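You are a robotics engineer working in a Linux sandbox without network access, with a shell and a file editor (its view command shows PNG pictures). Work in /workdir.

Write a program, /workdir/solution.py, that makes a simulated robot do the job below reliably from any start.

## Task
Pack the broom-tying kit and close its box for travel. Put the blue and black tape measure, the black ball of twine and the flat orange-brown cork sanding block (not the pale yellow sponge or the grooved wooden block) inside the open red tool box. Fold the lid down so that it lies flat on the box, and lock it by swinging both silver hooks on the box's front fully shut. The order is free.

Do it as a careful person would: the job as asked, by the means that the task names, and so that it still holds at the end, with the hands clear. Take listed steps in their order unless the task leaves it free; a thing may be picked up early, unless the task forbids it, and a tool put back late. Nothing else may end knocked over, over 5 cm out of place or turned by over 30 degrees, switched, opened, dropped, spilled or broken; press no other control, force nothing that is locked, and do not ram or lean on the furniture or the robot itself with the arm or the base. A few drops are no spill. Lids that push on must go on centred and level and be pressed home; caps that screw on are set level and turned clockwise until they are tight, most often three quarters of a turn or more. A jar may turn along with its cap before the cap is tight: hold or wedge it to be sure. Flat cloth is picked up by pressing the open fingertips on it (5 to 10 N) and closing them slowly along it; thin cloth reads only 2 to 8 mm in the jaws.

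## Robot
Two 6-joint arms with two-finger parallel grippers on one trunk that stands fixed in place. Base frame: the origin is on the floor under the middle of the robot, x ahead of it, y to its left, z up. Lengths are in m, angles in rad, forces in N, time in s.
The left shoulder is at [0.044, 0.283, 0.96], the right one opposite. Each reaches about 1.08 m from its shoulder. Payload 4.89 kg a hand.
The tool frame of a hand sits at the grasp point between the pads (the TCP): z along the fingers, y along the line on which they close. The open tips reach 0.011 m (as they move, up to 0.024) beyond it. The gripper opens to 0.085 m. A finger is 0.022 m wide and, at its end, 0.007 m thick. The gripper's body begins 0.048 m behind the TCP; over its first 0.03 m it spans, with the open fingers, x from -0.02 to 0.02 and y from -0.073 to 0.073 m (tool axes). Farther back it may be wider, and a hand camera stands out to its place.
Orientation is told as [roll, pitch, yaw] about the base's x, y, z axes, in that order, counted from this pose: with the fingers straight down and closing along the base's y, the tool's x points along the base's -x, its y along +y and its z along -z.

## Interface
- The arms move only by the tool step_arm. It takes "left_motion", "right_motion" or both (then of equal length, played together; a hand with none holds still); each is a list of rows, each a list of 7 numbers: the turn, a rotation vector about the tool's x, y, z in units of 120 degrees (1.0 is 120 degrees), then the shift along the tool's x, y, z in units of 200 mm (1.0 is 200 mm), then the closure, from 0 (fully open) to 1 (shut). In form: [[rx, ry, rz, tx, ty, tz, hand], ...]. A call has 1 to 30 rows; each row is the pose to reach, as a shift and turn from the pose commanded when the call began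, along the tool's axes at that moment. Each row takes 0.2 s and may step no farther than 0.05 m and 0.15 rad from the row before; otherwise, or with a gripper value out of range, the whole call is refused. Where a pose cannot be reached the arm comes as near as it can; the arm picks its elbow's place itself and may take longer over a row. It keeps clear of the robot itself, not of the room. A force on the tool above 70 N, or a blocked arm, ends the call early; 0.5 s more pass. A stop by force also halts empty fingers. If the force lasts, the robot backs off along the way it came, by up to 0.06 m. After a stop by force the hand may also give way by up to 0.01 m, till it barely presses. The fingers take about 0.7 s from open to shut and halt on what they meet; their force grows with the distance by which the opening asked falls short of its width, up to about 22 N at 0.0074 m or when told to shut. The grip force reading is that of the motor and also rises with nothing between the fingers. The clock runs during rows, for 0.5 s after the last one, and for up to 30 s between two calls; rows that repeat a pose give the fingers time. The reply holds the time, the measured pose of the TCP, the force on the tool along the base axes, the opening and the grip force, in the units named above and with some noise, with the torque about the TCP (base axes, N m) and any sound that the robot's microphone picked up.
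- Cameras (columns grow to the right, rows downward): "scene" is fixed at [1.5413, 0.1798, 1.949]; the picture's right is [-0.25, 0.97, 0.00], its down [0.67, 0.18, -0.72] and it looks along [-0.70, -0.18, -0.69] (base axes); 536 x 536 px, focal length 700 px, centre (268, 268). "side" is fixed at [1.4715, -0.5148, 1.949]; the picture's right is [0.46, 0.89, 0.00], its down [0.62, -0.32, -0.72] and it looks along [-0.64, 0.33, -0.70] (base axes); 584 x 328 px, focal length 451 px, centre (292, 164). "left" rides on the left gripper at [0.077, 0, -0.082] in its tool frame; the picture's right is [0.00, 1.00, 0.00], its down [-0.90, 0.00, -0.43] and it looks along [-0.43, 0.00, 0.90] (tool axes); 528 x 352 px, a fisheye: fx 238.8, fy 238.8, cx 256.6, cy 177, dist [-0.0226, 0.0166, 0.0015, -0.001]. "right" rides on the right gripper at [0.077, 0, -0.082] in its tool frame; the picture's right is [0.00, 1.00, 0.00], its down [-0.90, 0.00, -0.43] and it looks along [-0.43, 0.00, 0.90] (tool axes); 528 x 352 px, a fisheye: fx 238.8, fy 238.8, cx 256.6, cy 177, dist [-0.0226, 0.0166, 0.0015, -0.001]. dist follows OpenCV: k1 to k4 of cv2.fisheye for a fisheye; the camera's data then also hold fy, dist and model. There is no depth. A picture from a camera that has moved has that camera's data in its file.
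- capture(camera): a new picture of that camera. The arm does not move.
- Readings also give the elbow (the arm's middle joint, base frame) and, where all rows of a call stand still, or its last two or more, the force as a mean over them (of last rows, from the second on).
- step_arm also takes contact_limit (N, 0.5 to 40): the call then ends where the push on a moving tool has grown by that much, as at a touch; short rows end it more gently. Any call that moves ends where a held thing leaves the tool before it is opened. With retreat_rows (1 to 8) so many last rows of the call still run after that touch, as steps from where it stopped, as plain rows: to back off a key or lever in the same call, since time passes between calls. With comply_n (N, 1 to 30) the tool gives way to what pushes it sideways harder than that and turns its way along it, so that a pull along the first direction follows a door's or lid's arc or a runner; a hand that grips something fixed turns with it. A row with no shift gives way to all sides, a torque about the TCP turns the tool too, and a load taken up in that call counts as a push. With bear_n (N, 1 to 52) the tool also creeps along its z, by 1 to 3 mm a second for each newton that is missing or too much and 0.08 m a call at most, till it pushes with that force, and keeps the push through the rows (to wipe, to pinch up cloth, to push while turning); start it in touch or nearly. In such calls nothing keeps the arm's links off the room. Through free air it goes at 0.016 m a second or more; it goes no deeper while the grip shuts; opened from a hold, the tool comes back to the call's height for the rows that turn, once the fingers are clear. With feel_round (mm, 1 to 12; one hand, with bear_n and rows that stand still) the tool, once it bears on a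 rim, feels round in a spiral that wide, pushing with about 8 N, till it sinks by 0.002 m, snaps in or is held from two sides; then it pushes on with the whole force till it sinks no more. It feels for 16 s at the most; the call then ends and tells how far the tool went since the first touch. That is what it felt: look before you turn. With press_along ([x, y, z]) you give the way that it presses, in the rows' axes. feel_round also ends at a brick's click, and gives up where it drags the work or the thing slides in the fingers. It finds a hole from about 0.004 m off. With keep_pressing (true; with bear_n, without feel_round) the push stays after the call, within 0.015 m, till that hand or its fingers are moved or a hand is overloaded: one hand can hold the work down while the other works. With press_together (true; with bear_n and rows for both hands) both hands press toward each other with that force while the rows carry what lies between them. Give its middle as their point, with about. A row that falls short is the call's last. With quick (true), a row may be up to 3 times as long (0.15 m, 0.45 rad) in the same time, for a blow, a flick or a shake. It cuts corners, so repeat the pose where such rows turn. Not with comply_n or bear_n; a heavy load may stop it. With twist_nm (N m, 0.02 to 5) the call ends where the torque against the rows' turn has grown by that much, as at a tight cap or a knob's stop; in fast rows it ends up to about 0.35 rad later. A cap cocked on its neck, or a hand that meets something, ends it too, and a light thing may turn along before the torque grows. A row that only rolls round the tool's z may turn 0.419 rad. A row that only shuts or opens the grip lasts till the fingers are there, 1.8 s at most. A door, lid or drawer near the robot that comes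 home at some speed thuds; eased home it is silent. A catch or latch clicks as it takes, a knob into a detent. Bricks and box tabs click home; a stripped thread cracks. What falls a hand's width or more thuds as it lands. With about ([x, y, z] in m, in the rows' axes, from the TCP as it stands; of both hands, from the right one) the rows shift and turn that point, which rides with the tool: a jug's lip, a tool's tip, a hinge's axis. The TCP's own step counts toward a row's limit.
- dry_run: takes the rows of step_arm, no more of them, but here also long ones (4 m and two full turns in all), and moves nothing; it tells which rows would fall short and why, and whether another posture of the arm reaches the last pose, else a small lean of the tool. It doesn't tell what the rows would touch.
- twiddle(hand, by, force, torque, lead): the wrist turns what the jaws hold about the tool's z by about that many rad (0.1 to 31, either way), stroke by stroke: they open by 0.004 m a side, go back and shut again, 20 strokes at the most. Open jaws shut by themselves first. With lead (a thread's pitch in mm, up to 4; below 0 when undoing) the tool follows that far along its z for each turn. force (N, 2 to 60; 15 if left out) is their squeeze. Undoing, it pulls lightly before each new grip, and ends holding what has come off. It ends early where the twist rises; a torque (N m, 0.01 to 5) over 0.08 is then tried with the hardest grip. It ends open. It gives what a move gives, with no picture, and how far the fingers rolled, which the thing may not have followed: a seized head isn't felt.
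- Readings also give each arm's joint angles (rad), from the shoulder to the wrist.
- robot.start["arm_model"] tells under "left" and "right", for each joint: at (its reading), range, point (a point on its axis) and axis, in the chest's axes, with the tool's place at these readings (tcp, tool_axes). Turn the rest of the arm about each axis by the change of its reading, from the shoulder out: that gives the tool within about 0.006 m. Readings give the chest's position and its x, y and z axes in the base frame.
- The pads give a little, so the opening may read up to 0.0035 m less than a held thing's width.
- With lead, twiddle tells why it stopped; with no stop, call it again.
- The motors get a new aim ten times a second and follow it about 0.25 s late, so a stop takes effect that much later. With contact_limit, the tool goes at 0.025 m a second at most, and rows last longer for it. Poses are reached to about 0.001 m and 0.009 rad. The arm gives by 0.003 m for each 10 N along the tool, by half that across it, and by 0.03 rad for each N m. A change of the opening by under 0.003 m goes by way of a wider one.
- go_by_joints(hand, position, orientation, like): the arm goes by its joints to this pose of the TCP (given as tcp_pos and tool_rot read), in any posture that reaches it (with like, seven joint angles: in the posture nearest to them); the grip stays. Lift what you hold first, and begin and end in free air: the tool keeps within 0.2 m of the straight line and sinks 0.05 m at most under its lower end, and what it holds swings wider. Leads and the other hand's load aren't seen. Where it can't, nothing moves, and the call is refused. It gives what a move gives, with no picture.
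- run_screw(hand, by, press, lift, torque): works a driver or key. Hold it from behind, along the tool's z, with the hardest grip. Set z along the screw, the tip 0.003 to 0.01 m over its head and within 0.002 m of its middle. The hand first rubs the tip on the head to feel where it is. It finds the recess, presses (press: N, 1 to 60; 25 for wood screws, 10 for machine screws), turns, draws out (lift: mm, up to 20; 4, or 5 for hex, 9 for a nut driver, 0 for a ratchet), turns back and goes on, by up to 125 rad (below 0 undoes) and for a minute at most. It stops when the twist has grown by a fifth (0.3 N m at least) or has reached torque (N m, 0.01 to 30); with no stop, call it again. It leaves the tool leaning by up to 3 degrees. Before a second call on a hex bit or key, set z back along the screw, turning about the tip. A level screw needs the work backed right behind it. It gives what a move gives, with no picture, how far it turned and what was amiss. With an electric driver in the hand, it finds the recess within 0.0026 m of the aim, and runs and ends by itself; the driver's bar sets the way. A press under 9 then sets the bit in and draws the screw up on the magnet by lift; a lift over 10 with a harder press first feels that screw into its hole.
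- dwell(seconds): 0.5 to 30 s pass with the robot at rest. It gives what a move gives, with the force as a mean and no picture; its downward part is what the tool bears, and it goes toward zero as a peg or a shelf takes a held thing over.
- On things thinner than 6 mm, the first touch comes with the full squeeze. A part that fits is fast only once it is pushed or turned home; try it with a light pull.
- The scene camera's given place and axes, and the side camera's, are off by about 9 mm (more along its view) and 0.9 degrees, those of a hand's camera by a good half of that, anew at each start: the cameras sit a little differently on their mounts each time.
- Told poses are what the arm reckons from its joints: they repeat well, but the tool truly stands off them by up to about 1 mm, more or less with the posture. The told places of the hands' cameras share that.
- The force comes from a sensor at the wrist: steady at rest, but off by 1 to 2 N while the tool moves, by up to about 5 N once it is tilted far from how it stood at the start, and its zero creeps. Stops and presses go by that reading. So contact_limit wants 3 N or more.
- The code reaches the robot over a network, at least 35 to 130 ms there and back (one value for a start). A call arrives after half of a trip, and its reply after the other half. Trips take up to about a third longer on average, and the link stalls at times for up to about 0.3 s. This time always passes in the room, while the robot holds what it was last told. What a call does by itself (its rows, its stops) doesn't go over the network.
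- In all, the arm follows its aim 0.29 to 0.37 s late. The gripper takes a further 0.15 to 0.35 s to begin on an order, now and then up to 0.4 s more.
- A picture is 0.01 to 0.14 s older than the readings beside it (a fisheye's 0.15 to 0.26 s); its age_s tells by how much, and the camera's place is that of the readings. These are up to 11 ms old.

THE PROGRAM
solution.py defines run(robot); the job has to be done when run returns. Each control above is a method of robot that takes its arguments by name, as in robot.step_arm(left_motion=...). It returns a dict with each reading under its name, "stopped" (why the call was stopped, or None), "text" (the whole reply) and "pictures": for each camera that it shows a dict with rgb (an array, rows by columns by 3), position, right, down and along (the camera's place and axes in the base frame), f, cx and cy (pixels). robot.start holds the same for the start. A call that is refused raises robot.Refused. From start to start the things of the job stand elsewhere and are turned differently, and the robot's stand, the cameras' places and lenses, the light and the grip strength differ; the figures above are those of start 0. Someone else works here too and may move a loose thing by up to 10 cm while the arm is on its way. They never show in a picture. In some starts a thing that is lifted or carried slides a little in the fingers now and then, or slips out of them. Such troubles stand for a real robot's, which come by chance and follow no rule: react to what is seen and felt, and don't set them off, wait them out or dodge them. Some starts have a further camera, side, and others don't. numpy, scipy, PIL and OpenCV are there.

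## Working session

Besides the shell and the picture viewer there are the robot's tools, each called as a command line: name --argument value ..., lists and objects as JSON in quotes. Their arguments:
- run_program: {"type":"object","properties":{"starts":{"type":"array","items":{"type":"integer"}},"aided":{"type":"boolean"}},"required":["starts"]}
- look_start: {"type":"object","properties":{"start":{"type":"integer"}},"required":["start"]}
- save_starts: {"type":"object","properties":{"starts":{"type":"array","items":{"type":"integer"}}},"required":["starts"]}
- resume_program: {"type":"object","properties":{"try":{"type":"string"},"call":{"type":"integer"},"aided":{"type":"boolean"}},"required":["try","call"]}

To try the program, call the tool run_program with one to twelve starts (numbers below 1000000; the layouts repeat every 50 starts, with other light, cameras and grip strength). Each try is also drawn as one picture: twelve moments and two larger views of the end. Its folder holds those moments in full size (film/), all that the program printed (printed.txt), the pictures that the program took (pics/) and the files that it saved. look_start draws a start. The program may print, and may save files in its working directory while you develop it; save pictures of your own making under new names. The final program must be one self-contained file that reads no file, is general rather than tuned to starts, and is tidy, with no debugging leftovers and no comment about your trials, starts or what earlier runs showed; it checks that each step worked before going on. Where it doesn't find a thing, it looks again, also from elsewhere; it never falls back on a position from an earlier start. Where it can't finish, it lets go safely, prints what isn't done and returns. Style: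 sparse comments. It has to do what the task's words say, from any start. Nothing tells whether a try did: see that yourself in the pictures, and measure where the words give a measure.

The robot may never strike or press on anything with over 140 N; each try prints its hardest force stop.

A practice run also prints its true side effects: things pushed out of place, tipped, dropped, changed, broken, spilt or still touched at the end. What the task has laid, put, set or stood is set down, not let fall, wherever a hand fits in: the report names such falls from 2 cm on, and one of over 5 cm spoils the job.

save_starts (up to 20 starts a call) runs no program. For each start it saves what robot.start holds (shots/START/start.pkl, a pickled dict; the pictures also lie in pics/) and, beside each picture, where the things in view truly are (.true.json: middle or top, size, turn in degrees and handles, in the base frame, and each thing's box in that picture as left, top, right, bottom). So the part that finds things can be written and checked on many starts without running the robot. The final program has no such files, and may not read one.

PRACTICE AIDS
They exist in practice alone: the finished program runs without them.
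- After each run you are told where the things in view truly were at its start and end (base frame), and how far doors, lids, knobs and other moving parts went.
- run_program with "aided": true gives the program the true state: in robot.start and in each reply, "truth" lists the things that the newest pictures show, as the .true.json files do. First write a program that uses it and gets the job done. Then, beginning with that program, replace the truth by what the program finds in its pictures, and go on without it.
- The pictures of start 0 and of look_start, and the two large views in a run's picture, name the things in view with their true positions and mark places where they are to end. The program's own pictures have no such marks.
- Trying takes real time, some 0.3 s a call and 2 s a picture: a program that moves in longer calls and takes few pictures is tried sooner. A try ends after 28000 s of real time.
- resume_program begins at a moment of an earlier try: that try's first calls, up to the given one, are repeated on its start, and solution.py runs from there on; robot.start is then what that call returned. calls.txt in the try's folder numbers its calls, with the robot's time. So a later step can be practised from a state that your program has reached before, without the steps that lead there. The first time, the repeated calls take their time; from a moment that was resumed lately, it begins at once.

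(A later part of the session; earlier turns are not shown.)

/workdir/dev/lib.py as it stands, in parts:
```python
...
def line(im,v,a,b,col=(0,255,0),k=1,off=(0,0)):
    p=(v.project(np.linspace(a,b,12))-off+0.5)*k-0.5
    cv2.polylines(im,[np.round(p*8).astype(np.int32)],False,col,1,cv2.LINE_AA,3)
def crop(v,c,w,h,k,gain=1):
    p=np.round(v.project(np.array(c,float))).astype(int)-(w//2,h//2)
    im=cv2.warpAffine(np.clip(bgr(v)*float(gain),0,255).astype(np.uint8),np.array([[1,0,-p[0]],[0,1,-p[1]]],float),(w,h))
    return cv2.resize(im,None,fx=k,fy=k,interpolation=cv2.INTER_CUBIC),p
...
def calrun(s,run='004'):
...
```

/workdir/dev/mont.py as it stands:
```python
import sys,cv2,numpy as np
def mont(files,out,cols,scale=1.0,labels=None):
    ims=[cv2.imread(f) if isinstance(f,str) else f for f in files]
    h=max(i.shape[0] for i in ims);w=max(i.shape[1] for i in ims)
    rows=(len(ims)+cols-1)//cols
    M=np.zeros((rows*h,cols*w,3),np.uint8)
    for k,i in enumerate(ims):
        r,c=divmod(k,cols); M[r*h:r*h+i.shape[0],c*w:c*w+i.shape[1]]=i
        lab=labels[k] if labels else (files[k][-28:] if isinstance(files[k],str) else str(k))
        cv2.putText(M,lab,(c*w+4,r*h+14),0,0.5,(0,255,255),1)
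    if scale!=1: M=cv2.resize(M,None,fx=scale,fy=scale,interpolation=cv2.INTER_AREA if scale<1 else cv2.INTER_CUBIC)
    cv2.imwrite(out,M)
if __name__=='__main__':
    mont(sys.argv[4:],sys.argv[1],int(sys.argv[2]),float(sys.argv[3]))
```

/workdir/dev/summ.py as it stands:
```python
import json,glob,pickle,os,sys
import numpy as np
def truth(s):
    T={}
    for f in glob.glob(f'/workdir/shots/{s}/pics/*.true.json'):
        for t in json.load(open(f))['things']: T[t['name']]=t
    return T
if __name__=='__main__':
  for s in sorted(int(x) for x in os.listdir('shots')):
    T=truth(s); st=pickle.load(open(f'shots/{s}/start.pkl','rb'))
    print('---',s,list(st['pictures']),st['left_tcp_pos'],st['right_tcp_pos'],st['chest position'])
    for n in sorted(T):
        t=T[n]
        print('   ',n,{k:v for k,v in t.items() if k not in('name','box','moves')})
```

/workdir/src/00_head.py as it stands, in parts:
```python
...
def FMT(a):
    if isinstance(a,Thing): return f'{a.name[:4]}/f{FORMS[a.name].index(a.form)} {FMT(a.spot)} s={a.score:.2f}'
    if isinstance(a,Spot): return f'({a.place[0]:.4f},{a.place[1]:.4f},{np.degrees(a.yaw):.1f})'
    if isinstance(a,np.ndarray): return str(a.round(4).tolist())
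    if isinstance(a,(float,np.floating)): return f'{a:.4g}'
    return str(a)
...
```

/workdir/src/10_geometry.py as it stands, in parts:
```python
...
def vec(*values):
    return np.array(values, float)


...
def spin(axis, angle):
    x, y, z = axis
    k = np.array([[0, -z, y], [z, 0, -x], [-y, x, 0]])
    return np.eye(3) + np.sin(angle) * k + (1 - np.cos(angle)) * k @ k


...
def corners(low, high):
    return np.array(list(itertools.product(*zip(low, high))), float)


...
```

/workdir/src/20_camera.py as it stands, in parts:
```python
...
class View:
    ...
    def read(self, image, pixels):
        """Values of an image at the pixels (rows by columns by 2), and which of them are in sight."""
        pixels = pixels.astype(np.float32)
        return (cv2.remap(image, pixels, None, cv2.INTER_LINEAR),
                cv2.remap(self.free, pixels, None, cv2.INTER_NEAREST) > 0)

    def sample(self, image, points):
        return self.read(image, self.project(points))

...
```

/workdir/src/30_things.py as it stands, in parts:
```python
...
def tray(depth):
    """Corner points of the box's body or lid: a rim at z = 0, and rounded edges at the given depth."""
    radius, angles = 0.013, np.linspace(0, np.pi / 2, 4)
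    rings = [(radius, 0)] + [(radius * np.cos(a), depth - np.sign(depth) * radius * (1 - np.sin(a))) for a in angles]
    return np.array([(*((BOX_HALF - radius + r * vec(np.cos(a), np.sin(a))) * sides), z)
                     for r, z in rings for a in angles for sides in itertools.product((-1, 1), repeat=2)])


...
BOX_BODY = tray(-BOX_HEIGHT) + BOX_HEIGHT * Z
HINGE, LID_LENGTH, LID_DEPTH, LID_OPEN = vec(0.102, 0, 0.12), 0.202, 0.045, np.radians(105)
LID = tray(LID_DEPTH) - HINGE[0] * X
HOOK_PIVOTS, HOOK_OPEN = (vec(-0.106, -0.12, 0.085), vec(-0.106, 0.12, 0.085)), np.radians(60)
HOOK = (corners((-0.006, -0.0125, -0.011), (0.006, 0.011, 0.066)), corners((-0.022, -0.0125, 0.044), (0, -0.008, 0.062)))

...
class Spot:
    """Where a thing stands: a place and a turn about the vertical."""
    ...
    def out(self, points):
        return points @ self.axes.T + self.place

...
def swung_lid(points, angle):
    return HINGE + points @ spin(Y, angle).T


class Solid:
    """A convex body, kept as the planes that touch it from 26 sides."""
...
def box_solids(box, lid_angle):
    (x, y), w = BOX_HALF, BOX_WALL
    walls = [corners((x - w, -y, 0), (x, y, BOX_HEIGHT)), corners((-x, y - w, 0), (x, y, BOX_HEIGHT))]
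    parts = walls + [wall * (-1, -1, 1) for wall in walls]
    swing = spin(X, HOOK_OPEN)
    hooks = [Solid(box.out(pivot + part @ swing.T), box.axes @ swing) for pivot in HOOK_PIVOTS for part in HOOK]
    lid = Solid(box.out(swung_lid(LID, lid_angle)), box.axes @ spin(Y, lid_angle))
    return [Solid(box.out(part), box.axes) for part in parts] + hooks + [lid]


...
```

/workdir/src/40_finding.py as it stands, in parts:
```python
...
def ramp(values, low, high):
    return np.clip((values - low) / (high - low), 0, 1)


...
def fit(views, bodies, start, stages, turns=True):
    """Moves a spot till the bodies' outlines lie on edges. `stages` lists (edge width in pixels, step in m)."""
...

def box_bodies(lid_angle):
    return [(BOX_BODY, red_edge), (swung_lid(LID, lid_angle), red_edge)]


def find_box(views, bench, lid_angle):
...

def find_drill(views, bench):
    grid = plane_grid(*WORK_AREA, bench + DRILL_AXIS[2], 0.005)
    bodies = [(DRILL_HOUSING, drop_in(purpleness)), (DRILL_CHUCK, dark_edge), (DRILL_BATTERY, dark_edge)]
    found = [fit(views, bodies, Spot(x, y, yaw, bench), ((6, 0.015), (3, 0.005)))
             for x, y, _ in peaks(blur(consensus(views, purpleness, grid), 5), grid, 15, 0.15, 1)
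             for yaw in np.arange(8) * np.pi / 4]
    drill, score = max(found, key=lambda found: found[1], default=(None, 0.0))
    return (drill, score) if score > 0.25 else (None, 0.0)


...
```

```bash
cd /workdir; cat src/70_job.py
```

```text
# ---------------------------------------------------------------- the job

# Viewpoints as (x, y, z, pitch, yaw) of the tool.
VIEWPOINTS = {
    'left': [(0.55, 0.15, 1.22, 0, 0), (0.55, 0.22, 1.2, 0, 1), (0.55, 0.3, 1.14, -0.55, 0),
             (0.55, 0.4, 1.2, 0, -1), (0.5, 0.5, 1.22, 0, -0.6)],
    'right': [(0.55, -0.1, 1.2, 0, 0), (0.62, -0.15, 1.2, 0, -1), (0.52, -0.25, 1.14, -0.55, 0),
              (0.62, -0.35, 1.2, 0, 1), (0.55, -0.42, 1.2, 0, 0)]}
FURTHER_VIEWPOINTS = {
    'left': [(0.68, 0.1, 1.23, 0, -1.4), (0.68, 0.3, 1.23, 0, 1.4), (0.42, 0.2, 1.15, 0.2, 0), (0.65, 0.55, 1.2, 0, 0)],
    'right': [(0.42, -0.1, 1.15, 0.2, 0), (0.74, -0.1, 1.21, 0, -1.5), (0.76, -0.25, 1.19, -0.2, 0),
              (0.6, -0.6, 1.17, 0, 0.8), (0.42, -0.45, 1.15, 0.2, 0)]}
PARKED = {'left': (0.42, 0.58, 1.27, 0, -0.3), 'right': (0.42, -0.6, 1.27, 0, 0.3)}
GOOD_MATCH = 0.45


class Setback(Exception):
    """A step didn't work out, and the scene has to be looked at again."""


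def viewpoint(x, y, z, pitch, yaw):
    return vec(x, y, z), tool_axes(0, pitch, yaw)


def lid_pose(box, degrees, side, depth=0.019, gap=0.0):
    """The open fingers astride the lid's front wall: one pushes it from behind (side 1) or bears its rim (side -1)."""
    lean = np.radians(np.interp(degrees, (5, 50, 62, 105), (55, 40, 38, 27)))
    axes = spin(Y, -lean) @ tool_axes(0, 0, np.pi / 2)
    edge = swung_lid(vec(-LID_LENGTH, 0, LID_DEPTH * (side > 0)), np.radians(degrees))
    across = side * (MAX_OPENING / 2 - gap) * vec(np.cos(lean), 0, np.sin(lean))
    return box.out(edge + (depth - 0.011) * axes[:, 2] - across), box.axes @ axes


def hook_pose(box, pivot, degrees, slope, back=0.0):
    """The shut fingers behind the tab of a hook that stands at that angle."""
    swing = spin(X, np.radians(degrees))
    axes = swing @ tool_axes(0, slope - np.pi / 2, 0)
    return box.out(pivot + swing @ vec(-0.01, -0.019, 0.05) - (0.024 + back) * axes[:, 2]), box.axes @ axes


class Job:
    def __init__(self, robot):
        self.hands = self.right, self.left = Hand(robot, 'right'), Hand(robot, 'left')
        self.bench = self.box = self.drill = None
        self.lid_angle = LID_OPEN
        self.things, self.packed, self.hooks_shut = {}, set(), set()

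    # ------------------------------------------------------------ getting about

    def fixtures(self):
        return box_solids(self.box, self.lid_angle) + drill_solids(self.drill) if self.box else []

    def solids(self, without=None):
        return self.fixtures() + [thing.solid for name, thing in self.things.items() if name != without]

    def travel(self, hand, pose, without=None):
        other = self.left if hand is self.right else self.right
        obstacles = Obstacles(self.solids(without) + arm_solids(other))
        goal, body = hand.chain.inverse(pose), body_of(hand.opening, hand.load)
        floor = self.bench + 0.07 if self.box else 1.08
        route = None if goal is None else find_route(hand, goal, body, obstacles, floor)
        if route is None:
            raise Setback(f'no free way for the {hand.name} hand')
        if not hand.move(route + [pose], step=0.03 if hand.load is not None else 0.045, turn=0.14):
            raise Setback(f'the {hand.name} hand was stopped on its way')

    def park(self, hand):
        pose = viewpoint(*PARKED[hand.name])
        if np.linalg.norm(hand.pose[0] - pose[0]) > 0.02:
            self.travel(hand, pose)

    def make_way_for(self, hand):
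        self.park(self.left if hand is self.right else self.right)

    # ------------------------------------------------------------ looking

    def pictures(self, hand, poses):
        self.make_way_for(hand)
        if hand.opening < 0.08:
            hand.set_opening(MAX_OPENING)
        views = []
        for pose in poses:
            try:
                self.travel(hand, pose)
            except Setback as setback:
                print('skipped a viewpoint:', setback)
            views.append(hand.look())
        return views

    def tour(self, viewpoints):
        return [view for hand in (self.left, self.right)
                for view in self.pictures(hand, [viewpoint(*point) for point in viewpoints[hand.name]])]

    def survey(self):
        """Finds everything anew; looks from further viewpoints if something is missing."""
        views = []
        for viewpoints in (VIEWPOINTS, FURTHER_VIEWPOINTS):
            views += self.tour(viewpoints)
            if self.bench is None:
                height, agreeing = calibrate(views, [hand.camera for hand in self.hands])
                NOTE('calibrated', height, agreeing)
                if agreeing < 100:
                    continue
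                self.bench = height
            box, score = find_box(views, self.bench, self.lid_angle)
            NOTE('box', box, score)
            if score < 0.15:
                continue
            self.box, self.drill = box, find_drill(views, self.bench)[0]
            NOTE('drill', self.drill)
            if self.find_things(views):
                return
        if self.box is None:
            raise Setback('the tool box was not found')

    def find_things(self, views):
        obstacles = Obstacles(self.fixtures())
        for name, forms in FORMS.items():
            thing = find_thing(name, views, self.box, obstacles, WORK_AREA, forms)
            NOTE('found', thing)
            self.things.pop(name, None)
            if thing and thing.score > GOOD_MATCH:
                self.things[name] = thing
                (self.packed.add if inside(self.box, thing.centre) else self.packed.discard)(name)
        return set(self.things) | self.packed == set(FORMS)

    def check_box(self, views):
        """Corrects the box's place from new pictures."""
        box, score = fit(views, box_bodies(self.lid_angle), self.box, ((5, 0.008), (1.5, 0.002)))
        NOTE('box check', box, score)
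        if score < 0.12 or np.linalg.norm(box.place - self.box.place) > 0.015:
            raise Setback('the box is not where it was')
        return box

    def check_thing(self, thing, view):
        """The thing as a new picture shows it, or None if the picture can't tell."""
        views = clear_views([view], Obstacles(self.solids(thing.name)), thing.spot.place)
        seen = fit_thing(thing.name, thing.form, views, thing.spot) if views else None
        NOTE('check', seen)
        return seen

    # ------------------------------------------------------------ packing

    def next_thing(self, names):
        """The thing that the others hinder least; of equals, the one that is hardest to get at."""
        def hindrance(name):
            among, alone = (min(plan_pick(self.hands, self.things[name], Obstacles(solids), lambda *_: 0)[0], 20)
                            for solids in (self.solids(name), self.fixtures()))
            return among - 1.2 * alone + 50 * (among == 20)
        return min(names, key=hindrance) if len(names) > 1 else names[0]

    def best_place(self, hand, grasp):
        name = grasp.thing.name
        keep_free = sum(forms[0].size[:2].min() + 0.05 for other, forms in FORMS.items()
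                        if other != name and other not in self.packed)
        return plan_place(hand, grasp, self.box, Obstacles(self.solids(name)), keep_free)

    def plan(self, name, hands):
        costs = {}

        def place_cost(hand, grasp):
            kind = hand.name, round(grasp.width, 2), grasp.tilt
            if kind not in costs:
                costs[kind] = self.best_place(hand, grasp)[0]
            return costs[kind]

        cost, hand, grasp = plan_pick(hands, self.things[name], Obstacles(self.solids(name)), place_cost)
        if grasp is None:
            raise Setback(f'no room to grip the {name}')
        NOTE('plan', name, hand.name, cost, grasp.width, grasp.opening, np.degrees(grasp.tilt), grasp.room)
        return hand, grasp

    def hover(self, name):
        """Brings a hand over the thing, until a picture from there agrees with the plan."""
        hands = self.hands
        for _ in range(4):
            hand, grasp = self.plan(name, hands)
            hands = sorted(hands, key=lambda other: other is not hand)
            self.make_way_for(hand)
            hand.set_opening(grasp.opening)
            self.travel(hand, grasp.way_out[-1])
            seen = self.check_thing(grasp.thing, hand.look())
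            if seen and seen.score < 0.35:
                raise Setback(f'the {name} is not where it was')
            if seen is None or apart(seen, grasp.thing) < 0.004:
                break
            self.things[name] = seen
        return hand, grasp

    def pick_up(self, hand, grasp):
        name = grasp.thing.name
        try:
            if not hand.move(grasp.way_out[-2::-1], step=0.005, contact_limit=5):
                if np.linalg.norm(hand.pose[0] - grasp.pose[0]) > 0.006:
                    raise Setback(f'the fingers met something on their way to the {name}')
            self.check_thing(grasp.thing, hand.look())
            hand.set_opening(0)
            if abs(hand.opening - grasp.width) > 0.008:
                raise Setback(f'the fingers did not close on the {name} as they should')
        except Setback:
            hand.set_opening(grasp.opening)
            hand.move([pose for pose in grasp.way_out[:-1] if pose[0][2] > hand.pose[0][2]] + grasp.way_out[-1:], step=0.015)
            raise
        hand.load = grasp.load
        del self.things[name]
        hand.move(grasp.way_out[1:], step=0.012)
        self.check_hold(hand, grasp)

    def check_hold(self, hand, grasp):
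        if hand.opening < min(grasp.width - 0.015, 0.02):
            hand.load = None
            raise Setback(f'the {grasp.thing.name} slipped out of the fingers')

    def put_down(self, hand, grasp):
        name, pose = grasp.thing.name, self.best_place(hand, grasp)[1]
        above = shifted(pose, OVER_RIM)
        try:
            self.travel(hand, above)
        finally:
            self.check_hold(hand, grasp)
        self.check_box([hand.look()])
        if hand.move([shifted(pose, 0.012 * Z)], step=0.005, contact_limit=5):
            hand.move([shifted(pose, -0.01 * Z)], step=0.0012, contact_limit=3.5)
        self.check_hold(hand, grasp)
        NOTE('set down', hand.pose[0] - pose[0])
        hand.set_opening(hand.opening + RELEASE + 0.002)
        hand.load = None
        hand.move([above], step=0.02)
        points = grasp.load @ pose[1].T + pose[0]
        yaw = grasp.turn + np.arctan2(-pose[1][0, 1], pose[1][1, 1])
        thing = Thing(name, grasp.thing.form, Spot(*(points.min(0) + points.max(0))[:2] / 2, yaw, self.bench + BOX_FLOOR))
        seen = self.check_thing(thing, hand.look())
        self.things[name] = seen if seen and seen.score > 0.3 else thing
        self.packed.add(name)

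    def pack(self):
        while len(self.packed) < len(FORMS):
            names = [name for name in self.things if name not in self.packed]
            if not names:
                raise Setback('not found: ' + ', '.join(sorted(set(FORMS) - self.packed)))
            hand, grasp = self.hover(self.next_thing(names))
            self.pick_up(hand, grasp)
            self.put_down(hand, grasp)

    # ------------------------------------------------------------ closing

    def look_at_box(self):
        poses = [(self.box.out(vec(x, y, z)), self.box.axes @ tool_axes(0, pitch, yaw))
                 for x, y, z, pitch, yaw in ((-0.03, 0.08, 0.35, 0, 0.9), (-0.03, -0.08, 0.35, 0, -0.9), (-0.2, 0, 0.28, -0.4, 0))]
        views = self.pictures(self.left, poses)
        self.box = self.check_box(views)
        return views

    def close_lid(self):
        views = self.look_at_box()
        self.find_things(views)
        hand, box = self.left, self.box
        self.travel(hand, lid_pose(box, 105, 1, -0.04, 0.01))
        if not hand.move([lid_pose(box, 105, 1, gap=0.01)], step=0.005, contact_limit=5):
            hand.move([lid_pose(box, 105, 1, -0.04, 0.01)])
            raise Setback('the fingers met the lid')
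        hand.move([lid_pose(box, a, 1) for a in range(105, 61, -3)])
        hand.move([lid_pose(box, a, -1) for a in range(48, 7, -3)])
        hand.move([lid_pose(box, 5, -1, 0.012), lid_pose(box, 3.6, -1, 0.007)], step=0.003)
        hand.move([lid_pose(box, 0.5, -1, 0), lid_pose(box, -1, -1, -0.004)], step=0.001)
        hand.move([lid_pose(box, 0, -1, -0.05)])
        self.lid_angle = 0.0
        self.look_at_box()

    def shut_hook(self, pivot):
        box, slope = self.box, np.radians(45)
        for hand in (self.left, self.right):
            if hand.chain.follow([hook_pose(box, pivot, a, slope, back) for a, back in ((69, 0.05), (69, 0), (30, 0), (-9, 0), (8, 0.06))]):
                break
        self.make_way_for(hand)
        hand.set_opening(0)
        self.travel(hand, hook_pose(box, pivot, 69, slope, 0.05))
        hand.move([hook_pose(box, pivot, 69, slope)], step=0.005, contact_limit=5)
        hand.move([hook_pose(box, pivot, a, slope) for a in range(66, 11, -3)], contact_limit=6)
        hand.move([hook_pose(box, pivot, a, slope) for a in range(11, -10, -1)], contact_limit=4)
        hand.move([hook_pose(box, pivot, 8, slope), hook_pose(box, pivot, 8, slope, 0.06)], step=0.015)
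        hand.set_opening(MAX_OPENING)
        hand.look()

    def work(self):
        for _ in range(6):
            try:
                self.survey()
                self.pack()
                break
            except Setback as setback:
                print('setback:', setback)
        else:
            return
        self.close_lid()
        for pivot in HOOK_PIVOTS:
            self.shut_hook(pivot)
        for hand in self.hands:
            self.park(hand)


def run(robot):
    Job(robot).work()
```

```bash
cd /workdir; cat dev/lib.py; echo ------; cat dev/t7.py; echo -----; cat dev/t11.py; ls runs runs/008_start1 runs/008_start1/pics | head -80
```

```text
import glob,json,os,sys,pickle,time
import numpy as np,cv2
sys.path.insert(0,'/workdir/dev')
from mont import mont
from summ import truth
for _f in sorted(glob.glob('/workdir/src/[0-8]*.py')): exec(compile(open(_f).read(),_f,'exec'))
def load(f,camera=None,opening=0.085):
    d=json.load(open(f.replace('.png','.json'))); d['rgb']=cv2.imread(f)[...,::-1].copy()
    v=View(d,camera or Camera(),gripper_parts(opening)); v.file=f; return v
def loadrun(run):
    M={h:Camera() for h in('left','right')}
    return {h:[load(f,M[h]) for f in sorted(glob.glob(f'/workdir/runs/{run}/pics/*_{h}.png'))] for h in M},M
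def bgr(v): return np.clip(v.rgb[...,::-1],0,255).astype(np.uint8).copy()
def wire(im,v,pts,col=(0,255,0),k=1,off=(0,0)):
    # pts: 8 corners from corners()
    for a in range(8):
        for b in (1,2,4):
            if a&b: continue
            line(im,v,pts[a],pts[a|b],col,k,off)
def line(im,v,a,b,col=(0,255,0),k=1,off=(0,0)):
    p=(v.project(np.linspace(a,b,12))-off+0.5)*k-0.5
    cv2.polylines(im,[np.round(p*8).astype(np.int32)],False,col,1,cv2.LINE_AA,3)
def crop(v,c,w,h,k,gain=1):
    p=np.round(v.project(np.array(c,float))).astype(int)-(w//2,h//2)
    im=cv2.warpAffine(np.clip(bgr(v)*float(gain),0,255).astype(np.uint8),np.array([[1,0,-p[0]],[0,1,-p[1]]],float),(w,h))
    return cv2.resize(im,None,fx=k,fy=k,interpolation=cv2.INTER_CUBIC),p
DRILL={0:(0.814,-0.38),1:(0.814,-0.38),5:(0.814,-0.43),14:(0.814,-0.33),19:(0.714,-0.38),22:(0.714,-0.38),26:(0.714,-0.38),29:(0.714,-0.329),32:(0.714,-0.38),38:(0.764,-0.43)}
def calrun(s,run='004'):
    V,M=loadrun(f'{run}_start{s}'); f=f'/workdir/dev/cal/{run}_{s}.pkl'
    if not os.path.exists(f):
        t=time.time(); h,n=calibrate(V['left'][1:6]+V['right'][1:6],[M['left'],M['right']])
        print('cal',s,round(h,4),n,round(time.time()-t,1),M['left'].neutral.round(2),M['right'].neutral.round(2))
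        pickle.dump((h,{k:(M[k].mount,M[k].neutral) for k in M}),open(f,'wb'))
    h,d=pickle.load(open(f,'rb'))
    for k in V:
        M[k].mount,M[k].neutral=d[k]
        for v in V[k]: v.update()
    return h,V
S4=[0,1,5,14,19,22,26,29,32,38]
def draw(im,v,pts,col=(0,255,0),k=1,off=(0,0)):
    p,n=v.outline(pts,80); p=(p-off+0.5)*k-0.5
    for q in p: cv2.circle(im,tuple(np.round(q*8).astype(int)),4,col,-1,cv2.LINE_AA,3)
------
from lib import *
class FakeRobot:
    def __init__(s,st): s.start=st
def layout(s):
    st=pickle.load(open(f'/workdir/shots/{s}/start.pkl','rb')); T=truth(s); tb=T['tool box']
    box=Spot(tb['centre'][0]-0.002,tb['centre'][1],np.radians(tb['yaw']+90),0.86)
    bx,by=round((tb['centre'][0]-0.002)*20)/20,round(tb['centre'][1]*20)/20
    drill=Spot(*DRILL.get(s,(bx+0.064,by-0.53)),np.radians(82),0.86)
    things={n:Thing(n,FORMS[n][0],Spot(*T[n]['centre'][:2],np.radians(T[n]['yaw']),0.86)) for n in FORMS}
    return [Hand(FakeRobot(st),h) for h in('right','left')],box,drill,things
def sim(hands,box,drill,things):
    out=[];left=list(things); fixed=box_solids(box,LID_OPEN)+drill_solids(drill)
    obs=lambda n:Obstacles(fixed+[t.solid for k,t in things.items() if k!=n])
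    def hindered(n):
        c1=min(plan_pick(hands,things[n],obs(n),lambda *a:0)[0],20); c0=min(plan_pick(hands,things[n],Obstacles(fixed),lambda *a:0)[0],20)
        return c1-1.2*c0
    while left:
        n=min(left,key=hindered) if len(left)>1 else left[0]; left.remove(n); O=obs(n); cache={}
        def pc(hand,g):
            k=hand.name,round(g.width,2),g.tilt
            if k not in cache: cache[k]=plan_place(hand,g,box,O,sum(things[k].form.size[:2].min()+0.05 for k in left))[0]
            return cache[k]
        c,hand,g=plan_pick(hands,things[n],O,pc)
        if g is None: out.append(f'{n[:4]} FAIL'); things.pop(n); continue
        c2,pose=plan_place(hand,g,box,O,sum(things[k].form.size[:2].min()+0.05 for k in left))
        if pose is None: out.append(f'{n[:4]} NOPLACE'); things.pop(n); continue
        P=g.load@pose[1].T+pose[0]; things[n].solid=Solid(P,spin(Z,np.arctan2(pose[1][1,1],pose[1][0,1]))); m=box.into(P.mean(0))
        r2=min(O.clearance(spheres_of(g.load),pose),O.clearance(body_of(g.width+RELEASE),pose))
        out.append(f"{n[:4]} {hand.name[0]} w{g.width*1000:.0f} t{np.degrees(g.tilt):.0f} r{min(g.room*1000,99):.0f}/{r2*1000:.0f} c{c:.1f} @{m[0]*100:.0f},{m[1]*100:.0f}")
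    return ' | '.join(out)
def jiggle(s,hands,box,drill,things):
    rng=np.random.default_rng(s); fixed=box_solids(box,LID_OPEN)+drill_solids(drill)+[Solid(box.out(BOX_BODY),box.axes)]
    for n,t in list(things.items()):
        for _ in range(50):
            a=rng.uniform(0,7); p=t.spot.place+rng.uniform(0.04,0.1)*vec(np.cos(a),np.sin(a),0); u=Thing(n,t.form,Spot(p[0],p[1],t.spot.yaw+rng.uniform(-.5,.5),0.86))
            if Obstacles(fixed+[v.solid for k,v in things.items() if k!=n]).clearance(spheres_of(u.points),(np.zeros(3),np.eye(3)))>0.02 and p[0]>box.place[0]-0.24 and p[0]<box.place[0]+0.11: things[n]=u; break
if __name__=='__main__':
  for s in map(int,sys.argv[1:]):
    t=time.time(); L=layout(s%50)
    if s>=50: jiggle(s,*L)
    print(s,sim(*L),round(time.time()-t,1),flush=True)
-----
from lib import *
h,V=calrun(1,'008'); A={os.path.basename(v.file)[:3]:v for v in V['left']+V['right']}
box=Spot(0.75,0.15,0,h); O=Obstacles(box_solids(box,LID_OPEN))
def show(tag,name,vs,x,y,yaw,z):
    vs=clear_views(vs,O,vec(x,y,z)); t=fit_thing(name,FORMS[name][0],vs,Spot(x,y,np.radians(yaw),z)) if vs else None
    print(tag,len(vs),FMT(t),DBG)
for k in ('084','119','122','124'): show(k,'ball of twine',[A[k]],0.57,-0.19,0,h)
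for k in ('061','064'): show(k,'tape measure',[A[k]],0.643,-0.341,136,h)
for k in ('039','042'): show(k,'sanding block',[A[k]],0.543,-0.015,130,h)
S2=[A[k] for k in '091 093 096 098 100 105 107 110 113 115'.split()]; S3=[A[k] for k in '139 142 145'.split()]
for tag,vs in (('079',[A['079']]),('135',[A['135']]),('S2',S2),('S3',S3)):
    show(tag,'tape measure',vs,0.748,0.128,45,h+.004); show(tag,'sanding block',vs,0.748,0.248,90,h+.004)
for tag,vs in (('S2',S2),('S3',S3),('135',[A['135']])):
    for n in FORMS:
        t=find_thing(n,vs,box,O,WORK_AREA,FORMS[n]); print(tag,FMT(t),'|',*[FMT(f)[5:] for f in sorted(FOUND,key=lambda f:-f.score)[1:3]])
mont([bgr(v) for v in S3]+[bgr(A[k]) for k in('158','160','164')],'/workdir/view/a.png',3,0.75)
runs:
003_start0
004_start0
004_start1
004_start14
004_start19
004_start22
004_start26
004_start29
004_start32
004_start38
004_start5
005_start0
006_start0
007_start0
008_start1

runs/008_start1:
calls.txt
film
film.png
pics
printed.txt
solution.py
trace.txt

runs/008_start1/pics:
000_left.json
000_left.png
000_right.json
000_right.png
000_scene.json
000_scene.png
000_side.json
000_side.png
006_left.json
006_left.png
008_left.json
008_left.png
011_left.json
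011_left.png
013_left.json
013_left.png
016_left.json
016_left.png
021_right.json
021_right.png
023_right.json
023_right.png
027_right.json
027_right.png
030_right.json
030_right.png
032_right.json
032_right.png
039_left.json
039_left.png
042_left.json
042_left.png
047_left.json
047_left.png
055_left.json
055_left.png
061_right.json
061_right.png
064_right.json
064_right.png
071_right.json
071_right.png
079_right.json
079_right.png
084_right.json
084_right.png
091_left.json
091_left.png
093_left.json
093_left.png
096_left.json
096_left.png
098_left.json
```

```bash
cd /workdir; f=$(find runs/008_start1 -name trace.txt); grep -v "^# look" $f | cut -c1-220 | tail -75; cat runs/008_start1/printed.txt | tail -30
```

```text
    211.7 l [0.5502, 0.22, 1.1998] [-0.004, 0.0, 1.005] F [0.2, 0.6, 0.4] w 0.0853 0.2   
    216.2 l [0.5492, 0.3003, 1.1408] [0.008, -0.546, -0.007] F [-0.2, -1.4, 0.2] w 0.0853 0.1   
    220.4 l [0.5501, 0.4005, 1.1994] [-0.002, -0.002, -1.0] F [0.1, -0.1, 0.0] w 0.0853 0.1   
    222.9 l [0.5004, 0.5001, 1.2196] [-0.004, 0.002, -0.602] F [-1.0, 0.7, 0.7] w 0.0853 0.0   
    225.6 l [0.419, 0.5793, 1.2701] [0.005, -0.007, -0.296] F [0.0, 0.4, -0.2] w 0.0853 0.1   
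    231.1 r [0.571, -0.2071, 1.2189] [0.0, 0.003, 0.056] F [0.1, -0.6, -0.5] w 0.0853 0.0   
    233.1 r [0.549, -0.0995, 1.2031] [0.005, 0.005, 0.002] F [0.0, -0.3, -0.7] w 0.0853 0.0   
    236.0 r [0.62, -0.1496, 1.2001] [0.002, -0.002, -0.998] F [-0.7, 0.1, -0.7] w 0.0853 0.1   
    241.5 r [0.5261, -0.246, 1.1438] [0.03, -0.525, -0.049] F [-0.6, 0.3, -0.5] w 0.0853 0.0   
    242.8 r [0.5201, -0.2496, 1.1397] [0.005, -0.552, -0.005] F [-0.5, 0.2, -0.8] w 0.0853 0.0   
    247.9 r [0.6199, -0.3498, 1.1996] [0.0, 0.0, 1.004] F [-0.5, 0.1, -0.7] w 0.0853 0.1   
    250.6 r [0.5497, -0.4203, 1.2009] [-0.003, -0.002, -0.003] F [-0.2, 0.2, -0.5] w 0.0853 0.1   
# box (0.7484,0.1489,0.5) 0.3352
# drill (0.8154,-0.3819,82.0)
# found sand/f0 (0.7503,0.2468,89.1) s=0.57
# found tape/f0 (0.7491,0.1277,63.1) s=0.17
# found ball/f0 (0.5699,-0.1909,0.0) s=0.62
# plan ball of twine right 0.07966 0.0726 0.085 7 0.09146
    266.0 r [0.5497, -0.4203, 1.201] [-0.003, -0.002, -0.003] F [-0.2, -0.2, 0.0] w 0.0853 0.0   
    269.4 r [0.5768, -0.1862, 0.969] [0.005, 0.126, 0.52] F [-0.2, -0.3, 0.3] w 0.0853 0.0   
# check ball/f0 (0.5751,-0.1900,0.0) s=0.44
# plan ball of twine right 0.07703 0.0726 0.085 7 0.09059
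    272.0 r [0.5768, -0.1863, 0.9691] [0.005, 0.126, 0.52] F [-0.3, -0.2, 0.1] w 0.0853 0.0   
    273.3 r [0.5835, -0.1855, 0.9681] [-0.003, 0.122, 0.527] F [-0.4, 0.0, -0.2] w 0.0853 0.1   
# check ball/f0 (0.5740,-0.1893,0.0) s=0.43
    277.2 r [0.5752, -0.1896, 0.8954] [-0.003, 0.122, 0.527] F [-0.3, -0.4, 0.1] w 0.0853 0.0 {'contact_limit': 5}  
# check ball/f0 (0.5787,-0.1927,0.0) s=0.21
    279.1 r [0.5752, -0.1895, 0.8954] [-0.005, 0.122, 0.527] F [-0.1, -0.5, 2.8] w 0.0721 34.4   
    281.9 r [0.583, -0.1862, 0.9684] [0.003, 0.126, 0.52] F [0.0, -0.6, -1.5] w 0.0721 34.6   
    287.5 r [0.7373, 0.0349, 1.0565] [0.054, 0.056, -1.656] F [-0.6, -0.2, -1.6] w 0.0721 34.8   
    289.9 r [0.748, 0.109, 1.0496] [-0.002, 0.131, -2.344] F [-0.2, -0.3, -1.4] w 0.0721 34.8   
# box check (0.7524,0.1548,-0.4) 0.1991
    294.4 r [0.7487, 0.109, 0.966] [0.0, 0.122, -2.353] F [0.0, -0.4, -0.1] w 0.0721 34.9 {'contact_limit': 5} stopped in row 19 (right hand): the force on the tool changed by as much as was asked; the commanded pose now
# set down [0.0, 0.0001, 0.0676]
    296.2 r [0.7487, 0.109, 0.966] [0.0, 0.122, -2.353] F [0.1, 0.2, -0.7] w 0.0847 0.0   
    298.1 r [0.7482, 0.1082, 1.0487] [0.0, 0.124, -2.344] F [0.0, 0.2, -0.9] w 0.0847 0.0   
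# check ball/f0 (0.7595,0.1223,0.0) s=0.00
    303.6 r [0.6282, -0.4938, 1.2549] [0.023, -0.035, -0.581] F [-0.4, 0.2, -0.5] w 0.0847 0.1   
    307.1 r [0.4196, -0.5987, 1.2715] [-0.002, -0.002, 0.297] F [-0.2, 0.0, -0.6] w 0.0847 0.1   
    312.5 l [0.7179, 0.2285, 1.2106] [-0.001, -0.002, 0.906] F [-0.2, 0.2, 0.2] w 0.0853 0.1   
    316.6 l [0.7192, 0.0689, 1.2097] [0.002, -0.002, -0.887] F [-0.6, 0.9, 0.2] w 0.0853 0.0   
    322.1 l [0.627, 0.1145, 1.1875] [0.077, -0.255, -0.295] F [0.5, -0.9, -0.3] w 0.0853 0.1   
    325.4 l [0.5486, 0.1477, 1.1418] [-0.004, -0.395, 0.003] F [0.1, -0.8, 0.6] w 0.0853 0.2   
# box check (0.7487,0.1482,0.1) 0.2969
# found sand/f0 (0.7465,0.2472,92.0) s=0.60
# found tape/f0 (0.7470,0.1260,46.7) s=0.42
# found ball/f1 (0.4615,-0.6621,72.5) s=0.48
    335.3 l [0.8298, 0.1381, 1.2053] [-0.428, -0.152, 1.253] F [0.0, -1.1, -0.2] w 0.0853 0.0   
    337.7 l [0.8939, 0.1501, 1.1945] [-0.473, 0.0, 1.576] F [0.7, -0.7, 0.5] w 0.0853 0.1   
    341.0 l [0.921, 0.1478, 1.1418] [-0.473, 0.0, 1.576] F [0.1, -1.0, 0.3] w 0.0853 0.0 {'contact_limit': 5}  
    344.8 l [0.7704, 0.1491, 1.1488] [-0.655, -0.002, 1.569] F [-0.9, -0.1, -1.3] w 0.0853 0.0   
    348.5 l [0.6823, 0.1479, 1.0411] [-0.934, 0.0, 1.569] F [-0.7, -1.8, -3.1] w 0.0853 0.2   
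    350.5 l [0.6711, 0.1484, 1.0305] [-0.962, 0.0, 1.569] F [0.1, -1.5, -3.4] w 0.0853 0.1   
    354.6 l [0.6608, 0.1477, 1.0215] [-0.962, 0.0, 1.578] F [1.3, -1.8, 0.6] w 0.0853 0.0   heard: thud
    355.8 l [0.6224, 0.1483, 1.0495] [-0.962, 0.0, 1.569] F [1.8, -0.6, 0.0] w 0.0853 0.0   
    361.3 l [0.74, 0.1797, 1.1429] [-0.281, -0.167, 1.15] F [0.0, -1.0, -0.1] w 0.0853 0.2   
    364.7 l [0.7193, 0.2277, 1.2107] [0.004, 0.002, 0.899] F [-0.3, 0.4, 0.2] w 0.0853 0.0   
    368.8 l [0.7197, 0.0684, 1.2099] [0.003, -0.002, -0.892] F [0.2, 0.0, -0.6] w 0.0853 0.1   
    374.4 l [0.6264, 0.1147, 1.1868] [0.079, -0.264, -0.296] F [0.1, -0.5, 0.9] w 0.0853 0.0   
    377.6 l [0.5486, 0.1487, 1.1411] [0.001, -0.396, -0.005] F [0.8, -0.7, 0.3] w 0.0853 0.1   
# box check (0.7469,0.1493,-0.2) 0.1353
    383.4 l [0.4629, 0.5438, 1.2511] [0.052, -0.023, -0.257] F [-1.2, 0.0, -0.2] w 0.0853 0.0   
    385.2 l [0.4183, 0.5794, 1.2694] [0.0, -0.002, -0.293] F [0.2, 0.0, -0.1] w 0.0853 0.2   
    387.4 r [0.4199, -0.5986, 1.2715] [-0.002, -0.002, 0.297] F [-0.1, 0.2, -0.4] w 0.0 27.8   
    393.0 r [0.7355, -0.3083, 1.087] [0.524, -0.438, -0.633] F [-1.2, 0.0, -2.0] w 0.0 28.1   
    398.5 r [0.5966, -0.0747, 0.9674] [1.258, -0.23, -0.768] F [-0.8, -0.8, -3.7] w 0.0 28.3   
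    399.9 r [0.576, -0.0725, 0.9637] [1.302, -0.255, -0.75] F [-1.4, -1.2, -3.5] w 0.0 28.2   
    403.0 r [0.613, -0.0402, 0.9512] [1.302, -0.257, -0.75] F [-1.7, -1.2, -3.2] w 0.0 28.0 {'contact_limit': 5}  
    407.6 r [0.613, -0.0028, 1.0074] [0.295, -0.766, -0.21] F [-1.6, 0.0, -2.0] w 0.0 27.7 {'contact_limit': 6}  
    410.3 r [0.6139, 0.0054, 1.0112] [0.091, -0.783, -0.075] F [-1.4, -0.9, -2.0] w 0.0 28.2 {'contact_limit': 4} stopped in row 10 (right hand): the force on the tool changed by as much as was asked; the commanded pose 
    412.1 r [0.5708, -0.0038, 1.051] [0.185, -0.775, -0.132] F [-0.9, 0.3, -1.4] w 0.0 28.2   
    414.6 r [0.5708, -0.0037, 1.051] [0.185, -0.775, -0.131] F [-1.2, -0.1, -1.8] w 0.0853 0.1   
    420.1 r [0.5897, -0.4903, 1.1919] [-0.225, -0.152, 0.23] F [-0.5, 0.4, -0.8] w 0.0853 0.1   
    423.5 r [0.4211, -0.6001, 1.2709] [-0.004, 0.002, 0.302] F [-0.1, -0.1, -0.2] w 0.0853 0.1   
    425.8 l [0.4184, 0.5793, 1.2694] [0.002, -0.002, -0.293] F [0.0, 0.0, 0.1] w 0.0 25.7   
setback: the ball of twine is not where it was
Traceback (most recent call last):
  File "solution.py", line 1237, in run
    Job(robot).work()
    ~~~~~~~~~~~~~~~^^
  File "solution.py", line 1231, in work
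    self.shut_hook(pivot)
    ~~~~~~~~~~~~~~^^^^^^^
  File "solution.py", line 1211, in shut_hook
    self.travel(hand, hook_pose(box, pivot, 69, slope, 0.05))
    ~~~~~~~~~~~^^^^^^^^^^^^^^^^^^^^^^^^^^^^^^^^^^^^^^^^^^^^^^
  File "solution.py", line 997, in travel
    raise Setback(f'no free way for the {hand.name} hand')
<run_path>.Setback: no free way for the left hand
```

View /workdir/runs/008_start1/film.png

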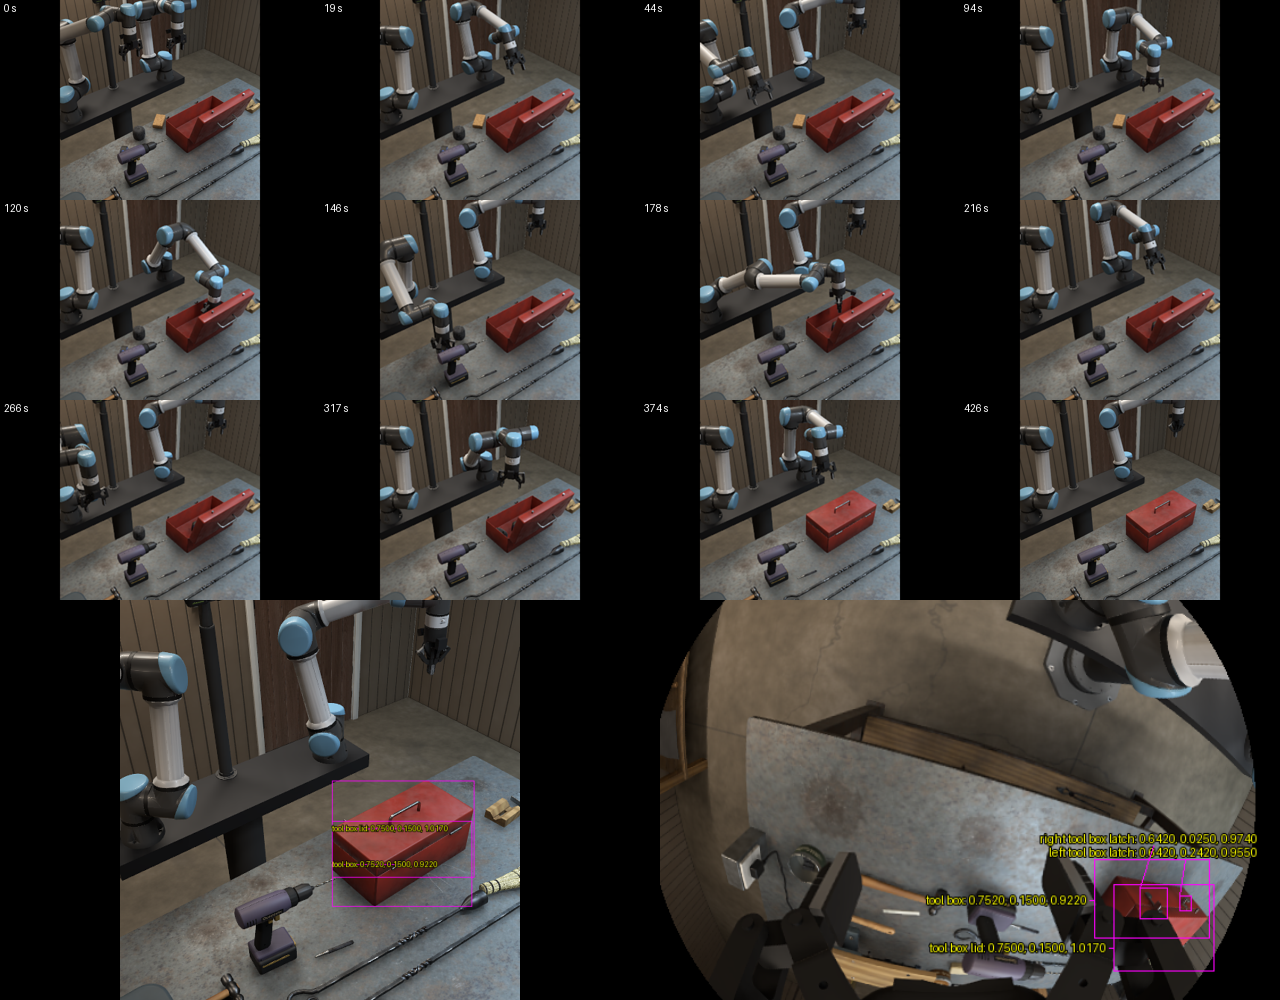

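```bash
cd /workdir; export OMP_NUM_THREADS=1; ls runs/008_start1/pics/*.png | xargs -n1 basename | tr '\n' ' '; cat dev/mont.py; cat dev/summ.py | head -30; python3 - <<'E'
import sys; sys.path.insert(0,'dev')
from mont import mont
import cv2
mont([cv2.imread(f'runs/008_start1/pics/{k}.png') for k in ('139_left','142_left','145_left','158_left','160_left','163_left','176_right') if __import__('os').path.exists(f'runs/008_start1/pics/{k}.png')],'view/a.png',3,0.75)
E
```

```text
000_left.png 000_right.png 000_scene.png 000_side.png 006_left.png 008_left.png 011_left.png 013_left.png 016_left.png 021_right.png 023_right.png 027_right.png 030_right.png 032_right.png 039_left.png 042_left.png 047_left.png 055_left.png 061_right.png 064_right.png 071_right.png 079_right.png 084_right.png 091_left.png 093_left.png 096_left.png 098_left.png 100_left.png 105_right.png 107_right.png 110_right.png 113_right.png 115_right.png 119_right.png 122_right.png 124_right.png 130_right.png 135_right.png 139_left.png 142_left.png 145_left.png 158_left.png 160_left.png 164_left.png 177_right.png import sys,cv2,numpy as np
def mont(files,out,cols,scale=1.0,labels=None):
    ims=[cv2.imread(f) if isinstance(f,str) else f for f in files]
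    h=max(i.shape[0] for i in ims);w=max(i.shape[1] for i in ims)
    rows=(len(ims)+cols-1)//cols
    M=np.zeros((rows*h,cols*w,3),np.uint8)
    for k,i in enumerate(ims):
        r,c=divmod(k,cols); M[r*h:r*h+i.shape[0],c*w:c*w+i.shape[1]]=i
        lab=labels[k] if labels else (files[k][-28:] if isinstance(files[k],str) else str(k))
        cv2.putText(M,lab,(c*w+4,r*h+14),0,0.5,(0,255,255),1)
    if scale!=1: M=cv2.resize(M,None,fx=scale,fy=scale,interpolation=cv2.INTER_AREA if scale<1 else cv2.INTER_CUBIC)
    cv2.imwrite(out,M)
if __name__=='__main__':
    mont(sys.argv[4:],sys.argv[1],int(sys.argv[2]),float(sys.argv[3]))
import json,glob,pickle,os,sys
import numpy as np
def truth(s):
    T={}
    for f in glob.glob(f'/workdir/shots/{s}/pics/*.true.json'):
        for t in json.load(open(f))['things']: T[t['name']]=t
    return T
if __name__=='__main__':
  for s in sorted(int(x) for x in os.listdir('shots')):
    T=truth(s); st=pickle.load(open(f'shots/{s}/start.pkl','rb'))
    print('---',s,list(st['pictures']),st['left_tcp_pos'],st['right_tcp_pos'],st['chest position'])
    for n in sorted(T):
        t=T[n]
        print('   ',n,{k:v for k,v in t.items() if k not in('name','box','moves')})
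```

```bash
cd /workdir; python3 - <<'E'
import sys; sys.path.insert(0,'dev')
from mont import mont
import cv2
mont([f'runs/008_start1/pics/{k}.png' for k in ('139_left','142_left','145_left','158_left','164_left','177_right')],'view/a.png',3,1)
E
```

```text
(no output)
```

View /workdir/view/a.png

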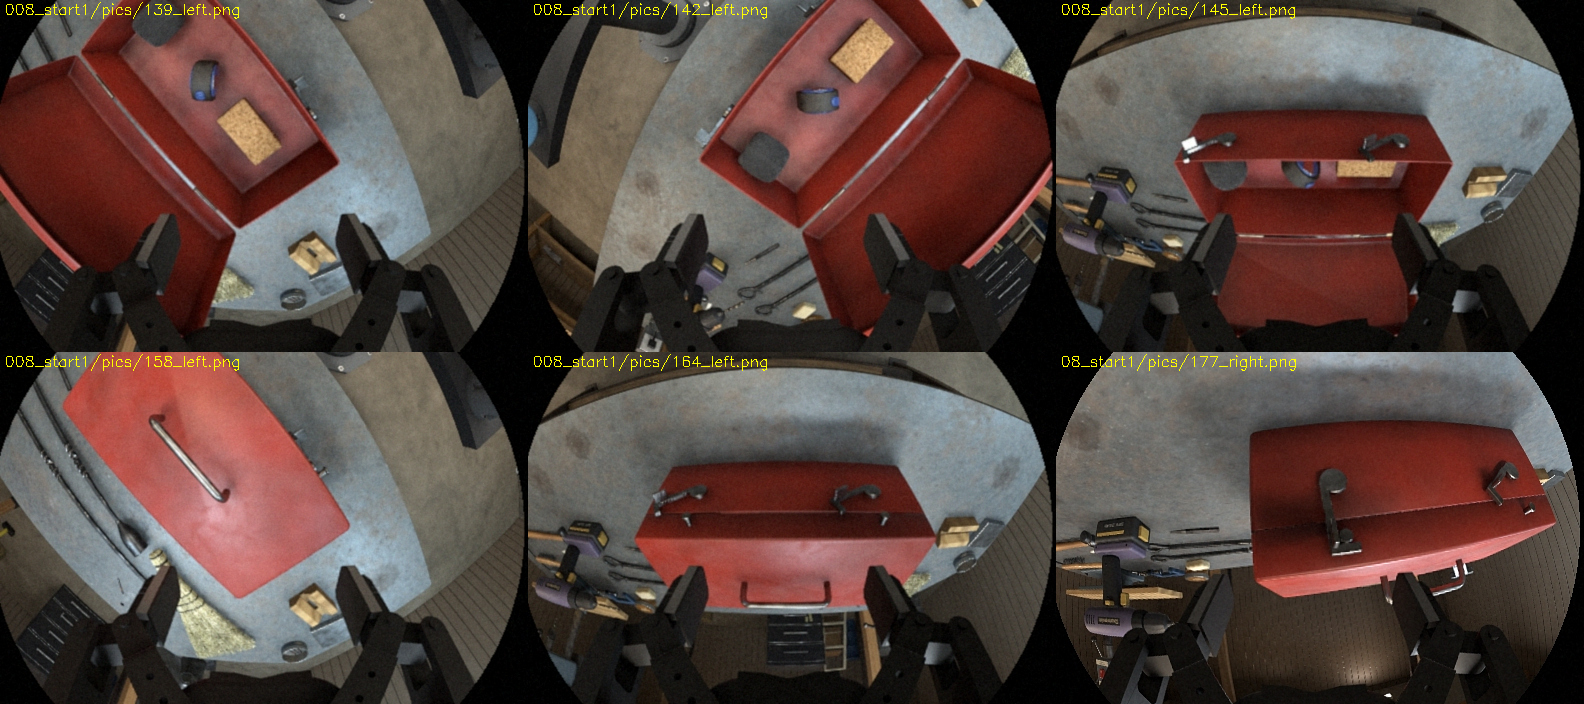

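```bash
cd /workdir; export OMP_NUM_THREADS=1 OPENBLAS_NUM_THREADS=1; python3 - <<'E'
import re
p='src/40_finding.py'; s=open(p).read()
s=s.replace('''def box_bodies(lid_angle):
    return [(BOX_BODY, red_edge), (swung_lid(LID, lid_angle), red_edge)]
''','''def box_bodies(lid_angle):
    parts = [BOX_BODY, swung_lid(LID, lid_angle)]
    return [(part, red_edge) for part in (parts if lid_angle else [np.vstack(parts)])]
''')
s=s.replace('''def find_drill(views, bench):''','''def hook_angle(views, box, pivot):
    """The angle at which a hook's arm shows grey on the red wall."""
    def contrast(angle, shift):
        total = 0.0
        for view in views:
            tone, seen = view.sample(view.tone, box.out(pivot + (stripes + shift * Y) @ spin(X, angle).T))
            red = ramp(tone[..., 1], 0.2, 0.9)
            total += ((np.minimum(red[0], red[2]) - red[1]) * seen.all(0)).mean()
        return total / len(views)

    stripes = np.array([[(0, y, z) for z in np.linspace(0.012, 0.042, 16)] for y in (-0.011, 0, 0.011)])
    score, angle = max((contrast(angle, shift), angle) for angle in np.radians(np.arange(-10, 76))
                       for shift in (-0.002, 0, 0.002))
    return angle if score > 0.2 else None


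def find_drill(views, bench):''')
open(p,'w').write(s)
p='src/30_things.py'; s=open(p).read()
s=s.replace('''LID = tray(LID_DEPTH) - HINGE[0] * X
''','''LID = tray(LID_DEPTH) - HINGE[0] * X
LID_HANDLE = corners((-0.108, -0.06, LID_DEPTH), (-0.096, 0.06, 0.085))
''')
s=s.replace('''    lid = Solid(box.out(swung_lid(LID, lid_angle)), box.axes @ spin(Y, lid_angle))
    return [Solid(box.out(part), box.axes) for part in parts] + hooks + [lid]''','''    lid = [Solid(box.out(swung_lid(part, lid_angle)), box.axes @ spin(Y, lid_angle)) for part in (LID, LID_HANDLE)]
    return [Solid(box.out(part), box.axes) for part in parts] + hooks + lid''')
open(p,'w').write(s)
E
cat > dev/t12.py <<'E'
from lib import *
h,V=calrun(1,'008'); A={os.path.basename(v.file)[:3]:v for v in V['left']+V['right']}
box=Spot(0.75,0.15,0,h)
for tag,ks in (('open','139 142 145'),('shut','158 160 164'),('c','177'),('f','164')):
    vs=[A[k] for k in ks.split()]
    for a in (LID_OPEN,0.0):
        b,s=fit(vs,box_bodies(a),box,((5,0.008),(1.5,0.002))); print(tag,round(a,1),FMT(b),round(s,3))
for k in ('145','164','177'):
    for b in (box,Spot(0.7475,0.1485,0,h),Spot(0.752,0.153,0,h)):
        print(k,[None if (a:=hook_angle([A[k]],b,p)) is None else round(np.degrees(a)) for p in HOOK_PIVOTS])
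ims=[]
for k in ('164','177'):
  for p,a in zip(HOOK_PIVOTS,((60,60) if k=='164' else (0,60))):
    im,off=crop(A[k],box.out(p+vec(0,-0.01,0.03)),110,110,3,1.6)
    for y in (-0.011,0,0.011):
        line(im,A[k],*box.out(p+np.array([(0,y,0.012),(0,y,0.042)])@spin(X,np.radians(a)).T),(0,255,0),3,off)
    ims.append(im)
mont(ims,'/workdir/view/a.png',4,1)
E
python3 dev/t12.py
```

```text
open 1.8 (0.7486,0.1483,0.1) 0.312
open 0.0 (0.7512,0.1526,-0.9) 0.136
shut 1.8 (0.7445,0.1485,-0.1) 0.112
shut 0.0 (0.7478,0.1496,-0.1) 0.278
c 1.8 (0.7464,0.1504,-0.6) 0.146
c 0.0 (0.7469,0.1499,-0.6) 0.319
f 1.8 (0.7455,0.1475,0.2) 0.167
f 0.0 (0.7458,0.1482,0.2) 0.303
145 [75, None]
145 [68, 75]
145 [None, None]
164 [75, 75]
164 [69, 75]
164 [None, None]
177 [14, 75]
177 [16, 75]
177 [19, 75]
```

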